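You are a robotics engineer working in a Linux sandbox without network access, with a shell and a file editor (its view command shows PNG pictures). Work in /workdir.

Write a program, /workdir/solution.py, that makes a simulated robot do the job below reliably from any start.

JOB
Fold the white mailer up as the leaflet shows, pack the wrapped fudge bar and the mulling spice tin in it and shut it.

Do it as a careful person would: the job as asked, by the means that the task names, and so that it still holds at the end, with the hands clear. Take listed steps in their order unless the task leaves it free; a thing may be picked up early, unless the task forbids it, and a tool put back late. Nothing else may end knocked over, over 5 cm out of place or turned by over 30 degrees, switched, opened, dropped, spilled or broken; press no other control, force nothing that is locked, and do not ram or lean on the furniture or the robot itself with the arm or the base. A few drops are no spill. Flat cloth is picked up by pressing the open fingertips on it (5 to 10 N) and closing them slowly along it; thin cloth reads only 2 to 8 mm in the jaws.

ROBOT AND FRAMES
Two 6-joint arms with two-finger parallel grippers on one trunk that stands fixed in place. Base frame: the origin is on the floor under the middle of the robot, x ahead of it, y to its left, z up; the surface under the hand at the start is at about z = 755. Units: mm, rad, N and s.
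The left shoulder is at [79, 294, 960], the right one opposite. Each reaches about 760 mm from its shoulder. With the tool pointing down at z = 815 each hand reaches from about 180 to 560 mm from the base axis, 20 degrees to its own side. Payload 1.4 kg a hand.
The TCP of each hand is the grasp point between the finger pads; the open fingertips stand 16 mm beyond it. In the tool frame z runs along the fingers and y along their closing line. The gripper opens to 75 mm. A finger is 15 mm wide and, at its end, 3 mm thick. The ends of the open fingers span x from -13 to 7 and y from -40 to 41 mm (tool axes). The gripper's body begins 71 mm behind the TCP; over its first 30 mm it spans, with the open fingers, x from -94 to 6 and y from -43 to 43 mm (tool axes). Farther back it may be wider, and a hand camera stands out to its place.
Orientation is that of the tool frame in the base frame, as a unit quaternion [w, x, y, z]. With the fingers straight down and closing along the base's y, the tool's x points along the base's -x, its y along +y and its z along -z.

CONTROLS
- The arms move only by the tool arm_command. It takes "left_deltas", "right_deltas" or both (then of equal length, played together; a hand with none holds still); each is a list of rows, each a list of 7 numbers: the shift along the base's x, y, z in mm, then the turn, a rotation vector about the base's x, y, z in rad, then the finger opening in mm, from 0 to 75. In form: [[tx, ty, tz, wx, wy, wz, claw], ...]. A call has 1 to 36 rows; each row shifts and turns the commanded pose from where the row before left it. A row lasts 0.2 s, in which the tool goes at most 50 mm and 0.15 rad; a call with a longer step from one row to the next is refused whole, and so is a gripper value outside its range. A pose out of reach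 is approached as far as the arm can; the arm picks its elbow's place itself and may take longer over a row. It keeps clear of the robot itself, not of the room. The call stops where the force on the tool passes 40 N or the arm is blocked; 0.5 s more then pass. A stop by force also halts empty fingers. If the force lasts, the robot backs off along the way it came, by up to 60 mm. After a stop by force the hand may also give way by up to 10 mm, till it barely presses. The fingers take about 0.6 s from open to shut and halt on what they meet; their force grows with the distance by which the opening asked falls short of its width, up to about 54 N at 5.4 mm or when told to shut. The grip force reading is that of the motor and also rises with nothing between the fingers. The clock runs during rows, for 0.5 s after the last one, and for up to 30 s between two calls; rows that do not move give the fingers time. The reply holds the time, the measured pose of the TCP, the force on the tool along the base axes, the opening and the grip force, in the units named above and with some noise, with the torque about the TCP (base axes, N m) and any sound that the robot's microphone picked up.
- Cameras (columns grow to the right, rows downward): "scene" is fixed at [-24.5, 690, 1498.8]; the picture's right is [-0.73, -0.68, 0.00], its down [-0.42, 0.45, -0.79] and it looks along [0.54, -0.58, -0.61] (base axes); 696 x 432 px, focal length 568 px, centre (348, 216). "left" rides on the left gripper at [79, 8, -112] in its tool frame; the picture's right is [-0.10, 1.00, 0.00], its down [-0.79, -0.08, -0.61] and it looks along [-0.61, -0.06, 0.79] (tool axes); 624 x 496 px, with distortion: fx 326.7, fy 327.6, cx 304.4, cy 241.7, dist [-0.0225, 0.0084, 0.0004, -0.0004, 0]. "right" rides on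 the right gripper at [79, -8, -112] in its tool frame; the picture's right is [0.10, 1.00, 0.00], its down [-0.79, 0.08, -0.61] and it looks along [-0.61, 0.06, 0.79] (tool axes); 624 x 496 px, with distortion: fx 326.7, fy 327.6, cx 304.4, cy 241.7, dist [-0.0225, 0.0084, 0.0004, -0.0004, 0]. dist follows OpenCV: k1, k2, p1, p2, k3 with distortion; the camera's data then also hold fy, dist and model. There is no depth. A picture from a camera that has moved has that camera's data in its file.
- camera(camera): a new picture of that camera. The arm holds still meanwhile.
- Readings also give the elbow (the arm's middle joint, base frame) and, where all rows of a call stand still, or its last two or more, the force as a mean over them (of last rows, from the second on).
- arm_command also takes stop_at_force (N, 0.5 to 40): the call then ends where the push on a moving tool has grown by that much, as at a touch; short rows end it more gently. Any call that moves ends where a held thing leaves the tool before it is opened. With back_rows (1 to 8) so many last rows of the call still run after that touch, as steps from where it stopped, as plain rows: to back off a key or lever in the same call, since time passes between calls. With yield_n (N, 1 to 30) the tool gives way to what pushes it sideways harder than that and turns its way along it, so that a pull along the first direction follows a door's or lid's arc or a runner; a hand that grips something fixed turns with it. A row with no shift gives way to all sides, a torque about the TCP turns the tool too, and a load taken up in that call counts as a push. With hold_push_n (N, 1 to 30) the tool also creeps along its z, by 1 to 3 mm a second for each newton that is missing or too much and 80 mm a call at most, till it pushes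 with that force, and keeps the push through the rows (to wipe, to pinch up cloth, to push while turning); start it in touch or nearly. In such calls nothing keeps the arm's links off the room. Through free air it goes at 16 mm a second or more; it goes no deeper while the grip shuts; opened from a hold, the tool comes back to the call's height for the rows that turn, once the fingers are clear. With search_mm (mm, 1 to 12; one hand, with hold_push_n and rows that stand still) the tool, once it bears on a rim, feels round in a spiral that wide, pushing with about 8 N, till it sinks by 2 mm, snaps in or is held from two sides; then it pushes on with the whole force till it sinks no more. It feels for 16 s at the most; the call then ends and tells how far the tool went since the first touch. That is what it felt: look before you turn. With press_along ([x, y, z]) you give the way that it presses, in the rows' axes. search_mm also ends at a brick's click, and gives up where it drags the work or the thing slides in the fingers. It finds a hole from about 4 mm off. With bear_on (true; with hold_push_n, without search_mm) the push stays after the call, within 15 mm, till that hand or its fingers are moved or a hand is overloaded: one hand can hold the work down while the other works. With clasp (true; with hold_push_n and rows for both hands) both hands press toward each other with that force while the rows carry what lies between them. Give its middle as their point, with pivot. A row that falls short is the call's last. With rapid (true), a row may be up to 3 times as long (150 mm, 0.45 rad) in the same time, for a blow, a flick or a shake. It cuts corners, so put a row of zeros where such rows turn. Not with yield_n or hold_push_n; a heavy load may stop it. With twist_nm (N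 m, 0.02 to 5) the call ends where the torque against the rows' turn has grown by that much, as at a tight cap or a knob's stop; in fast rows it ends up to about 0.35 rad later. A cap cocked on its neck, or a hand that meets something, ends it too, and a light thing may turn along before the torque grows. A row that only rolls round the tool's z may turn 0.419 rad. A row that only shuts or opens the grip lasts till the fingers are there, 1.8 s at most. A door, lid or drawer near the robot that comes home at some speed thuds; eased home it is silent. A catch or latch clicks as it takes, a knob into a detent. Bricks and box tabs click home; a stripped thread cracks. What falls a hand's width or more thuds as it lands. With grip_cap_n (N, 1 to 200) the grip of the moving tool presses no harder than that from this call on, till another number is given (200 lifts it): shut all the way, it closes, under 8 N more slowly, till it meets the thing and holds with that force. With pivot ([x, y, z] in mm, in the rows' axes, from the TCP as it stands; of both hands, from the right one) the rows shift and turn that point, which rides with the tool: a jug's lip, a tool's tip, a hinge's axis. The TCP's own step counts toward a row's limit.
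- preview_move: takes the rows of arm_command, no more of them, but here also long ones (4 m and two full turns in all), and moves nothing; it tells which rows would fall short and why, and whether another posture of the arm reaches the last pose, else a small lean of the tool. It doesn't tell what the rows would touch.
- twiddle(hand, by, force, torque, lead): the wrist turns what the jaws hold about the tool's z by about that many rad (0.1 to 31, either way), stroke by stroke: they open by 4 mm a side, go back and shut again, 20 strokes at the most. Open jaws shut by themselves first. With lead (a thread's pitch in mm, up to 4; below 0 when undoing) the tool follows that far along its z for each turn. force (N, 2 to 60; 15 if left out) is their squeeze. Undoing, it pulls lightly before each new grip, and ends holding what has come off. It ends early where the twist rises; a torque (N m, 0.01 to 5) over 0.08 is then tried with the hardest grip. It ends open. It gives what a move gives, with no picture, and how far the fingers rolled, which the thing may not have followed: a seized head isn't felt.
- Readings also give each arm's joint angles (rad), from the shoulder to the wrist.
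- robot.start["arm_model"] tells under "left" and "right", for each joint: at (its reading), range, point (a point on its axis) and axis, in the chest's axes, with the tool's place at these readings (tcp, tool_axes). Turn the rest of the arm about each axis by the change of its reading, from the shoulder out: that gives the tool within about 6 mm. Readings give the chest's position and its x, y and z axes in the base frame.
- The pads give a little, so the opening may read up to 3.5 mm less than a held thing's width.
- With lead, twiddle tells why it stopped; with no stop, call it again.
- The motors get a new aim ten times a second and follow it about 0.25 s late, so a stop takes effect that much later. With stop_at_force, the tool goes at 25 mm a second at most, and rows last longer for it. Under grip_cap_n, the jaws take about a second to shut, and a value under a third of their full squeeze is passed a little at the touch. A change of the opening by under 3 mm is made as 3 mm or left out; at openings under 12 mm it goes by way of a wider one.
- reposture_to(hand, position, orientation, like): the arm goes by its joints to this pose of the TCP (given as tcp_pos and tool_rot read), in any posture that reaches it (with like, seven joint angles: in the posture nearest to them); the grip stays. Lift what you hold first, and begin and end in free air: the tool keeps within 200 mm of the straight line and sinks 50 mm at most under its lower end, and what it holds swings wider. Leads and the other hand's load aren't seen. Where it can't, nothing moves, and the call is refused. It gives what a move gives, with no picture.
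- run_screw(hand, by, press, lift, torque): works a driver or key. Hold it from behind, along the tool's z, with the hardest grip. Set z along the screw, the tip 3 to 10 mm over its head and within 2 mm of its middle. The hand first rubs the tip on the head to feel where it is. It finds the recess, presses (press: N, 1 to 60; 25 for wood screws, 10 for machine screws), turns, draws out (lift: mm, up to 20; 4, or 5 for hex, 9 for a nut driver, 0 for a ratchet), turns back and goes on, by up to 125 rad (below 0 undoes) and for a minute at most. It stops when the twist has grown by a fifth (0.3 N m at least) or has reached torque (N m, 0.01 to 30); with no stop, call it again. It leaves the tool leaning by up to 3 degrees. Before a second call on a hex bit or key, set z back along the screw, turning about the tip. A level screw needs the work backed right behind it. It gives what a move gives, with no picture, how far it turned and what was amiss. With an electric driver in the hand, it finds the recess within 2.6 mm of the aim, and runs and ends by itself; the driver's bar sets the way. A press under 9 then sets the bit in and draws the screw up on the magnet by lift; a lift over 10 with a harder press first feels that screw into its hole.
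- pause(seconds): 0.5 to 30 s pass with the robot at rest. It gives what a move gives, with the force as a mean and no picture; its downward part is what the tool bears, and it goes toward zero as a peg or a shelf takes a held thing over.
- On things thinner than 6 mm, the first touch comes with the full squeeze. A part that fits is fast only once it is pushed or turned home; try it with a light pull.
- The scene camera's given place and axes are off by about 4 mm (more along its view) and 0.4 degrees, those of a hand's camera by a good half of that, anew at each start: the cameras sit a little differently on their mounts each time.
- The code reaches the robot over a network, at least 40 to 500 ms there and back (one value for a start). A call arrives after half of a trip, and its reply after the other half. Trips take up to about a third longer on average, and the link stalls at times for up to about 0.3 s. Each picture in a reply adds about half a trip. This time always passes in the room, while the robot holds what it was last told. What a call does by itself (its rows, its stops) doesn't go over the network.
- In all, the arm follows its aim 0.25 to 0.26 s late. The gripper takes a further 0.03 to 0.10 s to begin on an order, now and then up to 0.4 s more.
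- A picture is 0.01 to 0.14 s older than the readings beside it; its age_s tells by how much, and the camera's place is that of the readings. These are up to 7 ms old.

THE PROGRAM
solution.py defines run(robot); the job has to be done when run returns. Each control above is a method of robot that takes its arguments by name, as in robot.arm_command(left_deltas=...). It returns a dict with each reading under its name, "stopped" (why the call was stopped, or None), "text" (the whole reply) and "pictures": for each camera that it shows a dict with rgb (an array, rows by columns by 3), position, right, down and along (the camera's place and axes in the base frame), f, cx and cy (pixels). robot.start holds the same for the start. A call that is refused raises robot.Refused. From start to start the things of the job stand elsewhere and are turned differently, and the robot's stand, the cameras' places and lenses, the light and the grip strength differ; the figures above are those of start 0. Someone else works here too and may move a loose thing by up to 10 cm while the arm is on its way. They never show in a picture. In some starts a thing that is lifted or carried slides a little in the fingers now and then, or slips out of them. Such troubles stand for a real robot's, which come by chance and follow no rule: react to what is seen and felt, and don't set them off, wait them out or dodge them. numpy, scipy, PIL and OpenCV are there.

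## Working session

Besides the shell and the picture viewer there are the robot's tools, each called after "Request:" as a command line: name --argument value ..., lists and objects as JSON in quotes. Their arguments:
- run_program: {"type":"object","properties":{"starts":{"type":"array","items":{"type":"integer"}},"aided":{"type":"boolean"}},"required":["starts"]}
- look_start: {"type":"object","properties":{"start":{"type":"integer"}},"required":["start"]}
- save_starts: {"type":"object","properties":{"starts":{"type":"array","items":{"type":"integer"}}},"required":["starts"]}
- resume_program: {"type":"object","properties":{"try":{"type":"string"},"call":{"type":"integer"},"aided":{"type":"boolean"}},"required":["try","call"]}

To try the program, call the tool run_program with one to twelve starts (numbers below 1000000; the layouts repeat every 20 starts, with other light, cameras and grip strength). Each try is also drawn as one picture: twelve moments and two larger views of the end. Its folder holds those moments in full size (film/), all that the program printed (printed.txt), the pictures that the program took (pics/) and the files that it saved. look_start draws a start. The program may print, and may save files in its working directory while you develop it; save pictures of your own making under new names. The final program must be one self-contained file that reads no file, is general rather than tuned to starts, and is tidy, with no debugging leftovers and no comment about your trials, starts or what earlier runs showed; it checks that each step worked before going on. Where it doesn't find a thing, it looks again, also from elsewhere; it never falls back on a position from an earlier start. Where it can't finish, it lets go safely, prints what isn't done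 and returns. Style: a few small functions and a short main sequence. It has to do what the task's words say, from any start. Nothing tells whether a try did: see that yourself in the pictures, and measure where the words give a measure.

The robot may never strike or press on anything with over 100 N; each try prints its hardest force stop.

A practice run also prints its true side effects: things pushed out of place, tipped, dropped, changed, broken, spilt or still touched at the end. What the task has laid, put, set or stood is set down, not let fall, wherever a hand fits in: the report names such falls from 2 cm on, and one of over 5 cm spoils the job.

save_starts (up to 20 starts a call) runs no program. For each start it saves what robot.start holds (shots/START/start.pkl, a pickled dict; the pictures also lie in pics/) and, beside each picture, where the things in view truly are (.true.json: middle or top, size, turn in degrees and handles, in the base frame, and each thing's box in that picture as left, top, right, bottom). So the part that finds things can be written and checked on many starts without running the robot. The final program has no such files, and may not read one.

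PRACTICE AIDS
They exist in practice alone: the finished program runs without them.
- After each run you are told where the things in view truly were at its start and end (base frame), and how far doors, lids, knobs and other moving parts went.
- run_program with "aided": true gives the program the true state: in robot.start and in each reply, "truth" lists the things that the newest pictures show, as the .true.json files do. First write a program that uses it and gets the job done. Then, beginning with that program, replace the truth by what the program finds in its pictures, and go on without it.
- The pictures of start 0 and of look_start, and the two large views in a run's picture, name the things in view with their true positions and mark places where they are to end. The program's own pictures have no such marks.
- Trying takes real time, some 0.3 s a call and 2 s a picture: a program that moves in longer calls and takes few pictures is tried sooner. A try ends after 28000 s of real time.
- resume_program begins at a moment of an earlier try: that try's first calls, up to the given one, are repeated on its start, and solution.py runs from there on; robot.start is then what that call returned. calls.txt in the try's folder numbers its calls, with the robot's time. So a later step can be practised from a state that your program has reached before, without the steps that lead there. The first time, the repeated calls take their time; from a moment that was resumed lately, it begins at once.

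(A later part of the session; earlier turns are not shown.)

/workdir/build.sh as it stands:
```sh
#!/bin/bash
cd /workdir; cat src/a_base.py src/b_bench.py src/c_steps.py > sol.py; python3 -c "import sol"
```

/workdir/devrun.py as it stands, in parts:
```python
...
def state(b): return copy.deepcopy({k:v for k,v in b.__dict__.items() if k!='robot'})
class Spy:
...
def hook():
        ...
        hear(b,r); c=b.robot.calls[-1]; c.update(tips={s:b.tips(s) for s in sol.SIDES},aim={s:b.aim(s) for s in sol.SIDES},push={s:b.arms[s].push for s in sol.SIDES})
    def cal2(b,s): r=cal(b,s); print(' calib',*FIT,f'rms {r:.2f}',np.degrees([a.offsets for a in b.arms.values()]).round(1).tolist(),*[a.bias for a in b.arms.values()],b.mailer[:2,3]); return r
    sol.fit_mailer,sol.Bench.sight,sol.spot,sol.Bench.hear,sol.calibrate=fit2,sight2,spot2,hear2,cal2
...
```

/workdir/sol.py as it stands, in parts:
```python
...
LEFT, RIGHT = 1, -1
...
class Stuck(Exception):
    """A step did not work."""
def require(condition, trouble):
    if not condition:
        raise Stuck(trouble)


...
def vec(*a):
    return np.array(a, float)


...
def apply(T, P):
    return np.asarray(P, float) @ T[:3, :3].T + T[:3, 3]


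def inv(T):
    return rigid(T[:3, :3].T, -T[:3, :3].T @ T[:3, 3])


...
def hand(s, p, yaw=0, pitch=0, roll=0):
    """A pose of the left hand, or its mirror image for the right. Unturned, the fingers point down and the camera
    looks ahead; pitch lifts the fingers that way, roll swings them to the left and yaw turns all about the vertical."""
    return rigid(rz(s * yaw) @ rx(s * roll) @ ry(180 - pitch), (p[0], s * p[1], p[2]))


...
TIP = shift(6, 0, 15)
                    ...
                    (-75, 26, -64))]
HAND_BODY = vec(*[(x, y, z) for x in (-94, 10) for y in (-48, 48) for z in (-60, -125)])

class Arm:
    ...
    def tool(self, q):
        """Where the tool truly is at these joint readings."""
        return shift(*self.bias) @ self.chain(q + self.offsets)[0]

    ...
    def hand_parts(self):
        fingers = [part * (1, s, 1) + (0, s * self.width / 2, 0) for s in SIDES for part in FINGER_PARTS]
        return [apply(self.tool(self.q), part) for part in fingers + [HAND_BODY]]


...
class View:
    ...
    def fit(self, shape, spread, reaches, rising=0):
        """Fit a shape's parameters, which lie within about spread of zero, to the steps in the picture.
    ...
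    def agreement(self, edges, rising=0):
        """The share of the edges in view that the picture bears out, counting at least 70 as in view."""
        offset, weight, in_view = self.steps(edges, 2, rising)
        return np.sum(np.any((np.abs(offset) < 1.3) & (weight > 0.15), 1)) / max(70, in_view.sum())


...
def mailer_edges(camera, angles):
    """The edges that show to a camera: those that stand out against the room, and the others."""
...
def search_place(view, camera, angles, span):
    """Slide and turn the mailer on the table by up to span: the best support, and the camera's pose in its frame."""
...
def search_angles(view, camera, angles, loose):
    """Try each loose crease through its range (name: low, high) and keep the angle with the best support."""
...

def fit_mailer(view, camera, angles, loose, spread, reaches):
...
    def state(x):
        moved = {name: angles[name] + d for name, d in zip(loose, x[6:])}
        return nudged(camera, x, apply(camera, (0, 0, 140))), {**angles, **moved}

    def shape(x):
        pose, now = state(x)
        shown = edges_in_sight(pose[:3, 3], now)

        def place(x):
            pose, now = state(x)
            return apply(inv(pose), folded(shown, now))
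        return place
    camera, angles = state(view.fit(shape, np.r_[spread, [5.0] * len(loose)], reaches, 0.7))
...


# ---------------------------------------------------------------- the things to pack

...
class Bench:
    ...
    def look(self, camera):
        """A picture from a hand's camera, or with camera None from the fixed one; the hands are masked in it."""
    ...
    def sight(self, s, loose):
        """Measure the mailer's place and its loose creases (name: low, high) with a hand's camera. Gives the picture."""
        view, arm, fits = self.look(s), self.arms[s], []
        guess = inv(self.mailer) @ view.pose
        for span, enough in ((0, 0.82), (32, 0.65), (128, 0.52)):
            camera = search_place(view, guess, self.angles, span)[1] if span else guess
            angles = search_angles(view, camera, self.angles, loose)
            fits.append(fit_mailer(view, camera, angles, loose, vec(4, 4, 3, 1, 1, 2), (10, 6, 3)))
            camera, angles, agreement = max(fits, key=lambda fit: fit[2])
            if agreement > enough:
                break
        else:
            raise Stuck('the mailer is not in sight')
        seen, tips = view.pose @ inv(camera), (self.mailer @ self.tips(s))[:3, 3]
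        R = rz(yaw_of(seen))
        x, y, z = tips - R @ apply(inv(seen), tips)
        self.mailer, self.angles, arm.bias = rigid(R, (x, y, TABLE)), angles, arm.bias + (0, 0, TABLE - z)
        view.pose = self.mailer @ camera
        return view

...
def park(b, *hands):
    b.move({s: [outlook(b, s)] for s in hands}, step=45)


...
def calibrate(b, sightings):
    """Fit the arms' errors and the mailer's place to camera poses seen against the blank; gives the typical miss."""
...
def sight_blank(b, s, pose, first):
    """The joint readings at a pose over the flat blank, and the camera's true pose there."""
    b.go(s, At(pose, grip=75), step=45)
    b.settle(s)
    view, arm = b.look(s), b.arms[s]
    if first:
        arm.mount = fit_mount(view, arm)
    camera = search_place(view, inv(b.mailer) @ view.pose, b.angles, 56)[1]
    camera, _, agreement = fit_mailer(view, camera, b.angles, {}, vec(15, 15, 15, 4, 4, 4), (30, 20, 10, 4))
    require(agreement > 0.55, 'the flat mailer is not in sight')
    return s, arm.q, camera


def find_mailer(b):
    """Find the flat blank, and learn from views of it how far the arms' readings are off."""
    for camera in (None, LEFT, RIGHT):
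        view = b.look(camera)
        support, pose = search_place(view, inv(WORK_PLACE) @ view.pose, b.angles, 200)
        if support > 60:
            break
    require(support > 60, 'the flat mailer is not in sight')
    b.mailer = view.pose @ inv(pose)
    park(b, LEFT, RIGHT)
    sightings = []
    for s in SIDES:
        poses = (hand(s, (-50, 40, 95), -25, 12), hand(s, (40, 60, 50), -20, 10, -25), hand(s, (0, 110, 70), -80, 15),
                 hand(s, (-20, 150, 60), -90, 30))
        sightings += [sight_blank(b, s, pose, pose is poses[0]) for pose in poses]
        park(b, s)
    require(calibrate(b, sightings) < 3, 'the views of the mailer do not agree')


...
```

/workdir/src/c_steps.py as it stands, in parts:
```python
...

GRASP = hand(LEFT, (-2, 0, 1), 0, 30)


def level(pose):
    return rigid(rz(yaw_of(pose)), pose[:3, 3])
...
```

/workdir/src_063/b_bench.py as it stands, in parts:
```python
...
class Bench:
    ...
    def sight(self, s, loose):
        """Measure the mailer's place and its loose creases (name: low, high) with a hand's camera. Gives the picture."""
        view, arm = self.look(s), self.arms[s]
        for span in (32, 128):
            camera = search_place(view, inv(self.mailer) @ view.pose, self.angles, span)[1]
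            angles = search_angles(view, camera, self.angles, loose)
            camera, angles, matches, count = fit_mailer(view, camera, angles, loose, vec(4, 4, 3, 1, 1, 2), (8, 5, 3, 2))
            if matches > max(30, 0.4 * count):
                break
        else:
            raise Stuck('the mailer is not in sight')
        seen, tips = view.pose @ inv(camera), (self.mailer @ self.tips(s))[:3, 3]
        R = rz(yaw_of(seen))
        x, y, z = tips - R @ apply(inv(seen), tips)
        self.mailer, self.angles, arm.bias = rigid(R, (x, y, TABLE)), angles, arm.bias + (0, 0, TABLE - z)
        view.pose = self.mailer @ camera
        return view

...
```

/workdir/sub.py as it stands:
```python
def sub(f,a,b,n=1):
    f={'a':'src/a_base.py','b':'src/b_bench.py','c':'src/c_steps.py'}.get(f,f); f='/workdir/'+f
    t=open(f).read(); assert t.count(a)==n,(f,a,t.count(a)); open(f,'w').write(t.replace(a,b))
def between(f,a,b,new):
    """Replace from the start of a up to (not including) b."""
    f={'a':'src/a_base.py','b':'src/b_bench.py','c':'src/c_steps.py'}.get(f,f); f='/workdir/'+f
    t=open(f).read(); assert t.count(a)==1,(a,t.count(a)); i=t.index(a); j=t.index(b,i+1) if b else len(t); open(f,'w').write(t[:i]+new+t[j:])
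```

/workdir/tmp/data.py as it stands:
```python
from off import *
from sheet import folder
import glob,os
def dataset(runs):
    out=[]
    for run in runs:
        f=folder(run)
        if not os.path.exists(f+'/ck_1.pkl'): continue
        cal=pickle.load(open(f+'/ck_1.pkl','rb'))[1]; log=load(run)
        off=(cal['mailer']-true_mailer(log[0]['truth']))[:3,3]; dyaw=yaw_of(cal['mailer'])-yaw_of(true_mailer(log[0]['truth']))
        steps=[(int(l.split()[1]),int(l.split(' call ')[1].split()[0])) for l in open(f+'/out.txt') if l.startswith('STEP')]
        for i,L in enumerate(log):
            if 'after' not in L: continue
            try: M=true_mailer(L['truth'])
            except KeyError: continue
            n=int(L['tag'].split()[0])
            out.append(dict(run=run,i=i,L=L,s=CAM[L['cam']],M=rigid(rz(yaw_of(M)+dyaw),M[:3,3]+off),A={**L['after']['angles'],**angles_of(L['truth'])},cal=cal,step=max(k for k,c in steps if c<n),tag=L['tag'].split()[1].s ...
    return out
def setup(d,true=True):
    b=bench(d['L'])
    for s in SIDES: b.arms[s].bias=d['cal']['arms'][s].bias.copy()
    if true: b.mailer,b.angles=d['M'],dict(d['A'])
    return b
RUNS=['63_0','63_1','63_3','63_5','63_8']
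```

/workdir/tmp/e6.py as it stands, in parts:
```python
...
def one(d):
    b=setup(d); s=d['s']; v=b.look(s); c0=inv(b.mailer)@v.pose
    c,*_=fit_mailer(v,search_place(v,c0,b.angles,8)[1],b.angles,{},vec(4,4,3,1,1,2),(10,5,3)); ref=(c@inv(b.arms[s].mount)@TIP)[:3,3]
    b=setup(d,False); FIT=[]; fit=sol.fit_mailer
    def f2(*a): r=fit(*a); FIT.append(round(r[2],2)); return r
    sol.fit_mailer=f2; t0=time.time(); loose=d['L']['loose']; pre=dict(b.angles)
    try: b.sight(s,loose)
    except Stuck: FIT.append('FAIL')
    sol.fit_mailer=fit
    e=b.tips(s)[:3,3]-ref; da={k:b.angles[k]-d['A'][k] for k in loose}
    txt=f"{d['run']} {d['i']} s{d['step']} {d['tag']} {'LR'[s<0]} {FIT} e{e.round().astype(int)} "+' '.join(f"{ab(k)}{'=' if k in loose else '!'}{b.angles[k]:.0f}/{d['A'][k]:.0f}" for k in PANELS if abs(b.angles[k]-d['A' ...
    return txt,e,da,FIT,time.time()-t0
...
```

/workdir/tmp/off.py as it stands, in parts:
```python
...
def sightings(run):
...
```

View /workdir/tmp/a.png

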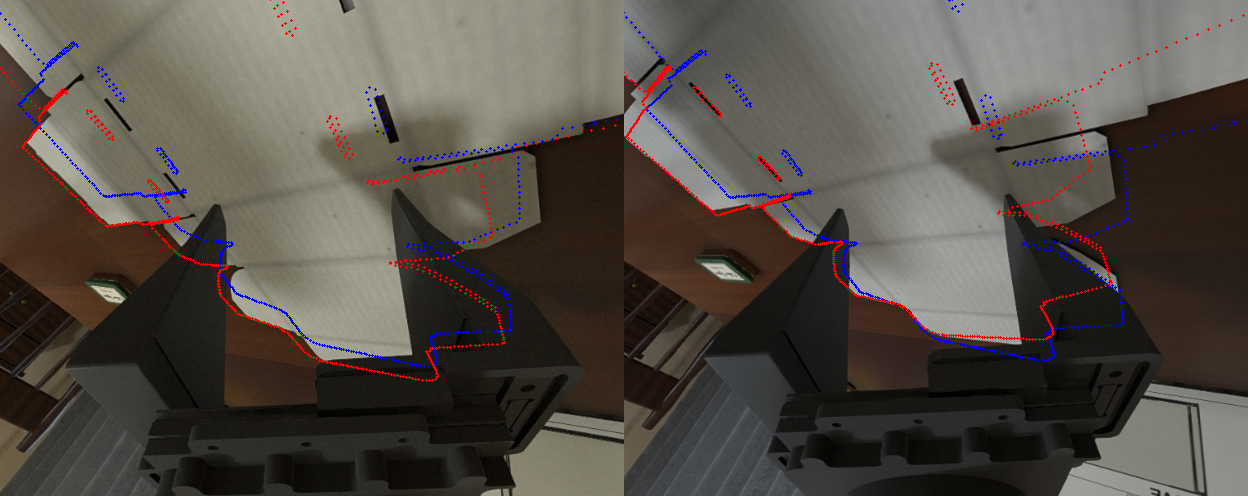

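```bash
cd /workdir && cat > tmp/ed.py <<'EOF'
import sys; sys.path.insert(0,'/workdir')
from sub import *
between('a',"def fit_mailer(view","    def state(x):",'''def fit_mailer(view, camera, angles, loose, doubt):
    """Refine the camera's pose in the mailer's frame and the loose creases; also gives the picture's agreement."""
''')
between('a',"    camera, angles = state(view.fit(shape","# ---------------------------------------------------------------- the things",'''    spread = np.r_[doubt * vec(4, 4, 3, 1, 1, 2), [5.0] * len(loose)]
    camera, angles = state(view.fit(shape, spread, np.geomspace(10 * doubt, 3, 2 + doubt), 0.7))
    return camera, angles, view.agreement(apply(inv(camera), np.vstack(mailer_edges(camera, angles))), 0.7)


def locate(view, mailer, angles, loose, doubt=1):
    """The camera's pose in the mailer's frame and the creases' angles. The search widens till the picture agrees."""
    guess, fits = inv(mailer) @ view.pose, []
    for span, enough in ((0, 0.82), (32, 0.65), (128, 0.52)):
        camera = search_place(view, guess, angles, span)[1] if span else guess
        fits.append(fit_mailer(view, camera, search_angles(view, camera, angles, loose), loose, doubt))
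        *best, agreement = max(fits, key=lambda fit: fit[2])
        if agreement > enough:
            return best
    raise Stuck('the mailer is not in sight')


''')
between('b',"        view, arm, fits = self.look(s)","        seen, tips =","""        view, arm = self.look(s), self.arms[s]
        camera, angles = locate(view, self.mailer, self.angles, loose)
""")
between('b',"    camera = search_place(view, inv(b.mailer) @ view.pose, b.angles, 56)","def find_mailer","""    return s, arm.q, locate(view, b.mailer, b.angles, {}, doubt=3)[0]


""")
between('b',"        sightings += [sight_blank",None,"""        for pose in poses:
            sightings.append(sight_blank(b, s, pose, pose is poses[0]))
            require(calibrate(b, sightings) < 3, 'the views of the mailer do not agree')
        park(b, s)
""")
sub('a',"HAND_BODY = vec(","""GRASP = hand(LEFT, (-2, 0, 1), 0, 30)
LOAD = apply(TIP @ inv(GRASP), [(x, y, z) for x in (-48, 48) for y in (-25, 25) for z in (-2, 20)])
HAND_BODY = vec(""")
sub('c',"GRASP = hand(LEFT, (-2, 0, 1), 0, 30)\n\n\n","")
sub('a',"        return [apply(self.tool(self.q), part) for part in fingers + [HAND_BODY]]","        load = [LOAD] if self.grip == 0 and self.width > 30 else []\n        return [apply(self.tool(self.q), part) for part in fingers + [HAND_BODY] + load]")
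sub('devrun.py',"def cal2(b,s): r=cal(b,s); print(","def cal2(b,s): r=cal(b,s); len(s)==8 and print(")
sub('tmp/e6.py',"{},vec(4,4,3,1,1,2),(10,5,3))","{},1)")
sub('tmp/data.py',"RUNS=['63_0','63_1','63_3','63_5','63_8']","RUNS=['65_%d'%n for n in(102,104,105,106,107,109,110,111,117)]")
EOF
python3 tmp/ed.py && ./build.sh && cd tmp && OMP_NUM_THREADS=1 python3 e6.py "d['tag']=='carry_in'" | sed 's/np.float64//g;s/[()]//g' | cut -c1-150; grep -h "carry_in" ../runs/065_start102/out.txt ../runs/065_start117/out.txt | cut -c1-120 | head -8; cat ov.py
```

```text
65_102 57 s10 carry_in L [0.48, 0.45, 0.45, 'FAIL'] e[3 0 1] LI!53/98
65_102 63 s10 carry_in L [0.51, 0.47, 0.47, 'FAIL'] e[3 0 1] LI!53/98
65_102 69 s10 carry_in L [0.51, 0.5, 0.5, 'FAIL'] e[4 1 1] LI!53/98
65_105 54 s10 carry_in L [0.54, 0.55, 0.25] e[ 0  0 -1] LI!53/97 RI!52/98
65_106 53 s10 carry_in L [0.48, 0.45, 0.45, 'FAIL'] e[ 3 -1  2] LI!53/97 RI!53/97
65_106 59 s10 carry_in L [0.49, 0.43, 0.43, 'FAIL'] e[2 0 2] LI!53/97 RI!53/97
65_106 65 s10 carry_in L [0.52, 0.54, 0.31] e[-1  3 -2] LI!53/97 RI!53/97
65_106 72 s11 carry_in R [0.5, 0.5, 0.53] e[-5 -2  1] LI!53/97 RI!53/97
65_106 78 s11 carry_in R [0.51, 0.51, 0.51, 'FAIL'] e[-3 -1  3] RI!53/97
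65_106 84 s11 carry_in R [0.5, 0.5, 0.5, 'FAIL'] e[ 1 -2  2] RI!53/97
65_107 56 s10 carry_in L [0.46, 0.47, 0.47, 'FAIL'] e[4 0 2] LI!52/97
65_107 62 s10 carry_in L [0.47, 0.48, 0.48, 'FAIL'] e[ 4 -1  1] LI!52/97
65_107 68 s10 carry_in L [0.47, 0.46, 0.46, 'FAIL'] e[ 3 -1  1] LI!52/97
65_109 56 s10 carry_in L [0.57, 0.18, 0.24] e[ 0 -2 -1] LI!53/99
65_109 63 s11 carry_in R [0.52, 0.56, 0.56] e[ 1 -1  1] LI!53/99 RI!54/94
65_110 56 s10 carry_in L [0.52, 0.46, 0.34, 'FAIL'] e[4 0 2] LI!53/99
65_110 62 s10 carry_in L [0.48, 0.46, 0.21, 'FAIL'] e[4 0 0] LI!53/99
65_110 68 s10 carry_in L [0.44, 0.29, 0.29, 'FAIL'] e[4 1 2] LI!53/99
65_117 53 s10 carry_in L [0.29, 0.47, 0.19, 'FAIL'] e[2 0 2] flap!0/-9 LI!53/98
65_117 59 s10 carry_in L [0.52, 0.46, 0.46] e[0 0 0] LI!53/98 RI!54/96
65_117 65 s10 carry_in L [0.5, 0.53, 0.53] e[0 0 0] LI!53/98 RI!54/96
65_117 72 s11 carry_in R [0.59, 0.54, 0.54] e[-2 -2  1] flap!0/-9 LI!53/98 RI!54/96
22 time 3.0 agree pct [0.3 0.4 0.5 0.5] pos rms [2.8 1.1 1.6]
{}
 #57 322 carry_in:1238 L 0.46 0.45 0.45 M383,-2,-0 d0,0 err9,11,1 h-1 LI!53/98
 #63 351 carry_in:1238 L 0.48 0.48 0.48 M383,-2,-0 d0,0 err9,11,1 h-0 LI!53/98
 #69 378 carry_in:1238 L 0.50 0.48 0.48 M382,-2,-1 d0,0 err8,11,0 h-0 LI!53/98
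  STOP 313 carry_in:1236 stopped in row 8 (left hand): the held thing left the tool; the commanded pose is now the 
 #53 317 carry_in:1238 L 0.46 0.39 0.39 M385,1,1 d0,0 err2,-0,-0 h-1 LI!53/98
 #59 340 carry_in:1238 L 0.50 0.50 0.50 M385,1,1 d0,0 err2,0,-0 h-1 LI!53/98 RI!54/96
 #65 368 carry_in:1238 L 0.53 0.50 0.50 M386,2,1 d1,1 err3,1,0 h-4 LI!53/98 RI!54/96
 #72 396 carry_in:1238 R 0.57 0.55 0.55 M386,-0,-1 d0,-1 err3,-3,-1 h2 LI!53/98 RI!54/96
from data import *
from sheet import sheet
from dev import ab
def overlay(d,true=False,z=2,full=False):
    s=d['s']; b=setup(d,true)
    try: v=b.sight(s,{} if true else d['L']['loose'])
    except Stuck: v=b.look(s)
    cam=inv(b.mailer)@v.pose
    im=cv2.resize((255*(v.rgb[...,::-1]/255.)**.7).astype('u1'),None,fx=z,fy=z,interpolation=cv2.INTER_CUBIC); P=[]
    for E,c in zip(mailer_edges(cam,b.angles),((0,0,255),(255,100,0))):
        for p in v.project(apply(inv(cam),E)[:,0]): cv2.circle(im,tuple(int(x) for x in np.clip((p+.5)*z,-9999,9999)),2,c,-1); P.append(p)
    P=np.array(P); lo=np.maximum(P.min(0)-15,0)*z; hi=(P.max(0)+15)*z
    return im[int(lo[1]):int(hi[1]),int(lo[0]):int(hi[0])]
if __name__=='__main__':
    want=eval(sys.argv[1]); D={(d['run'],d['i']):d for d in dataset({w[0] for w in want})}
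    sheet([(str(w),overlay(D[w[:2]],*w[2:])) for w in want],int(sys.argv[2]),int(sys.argv[3]),'/workdir/tmp/a.png')
```

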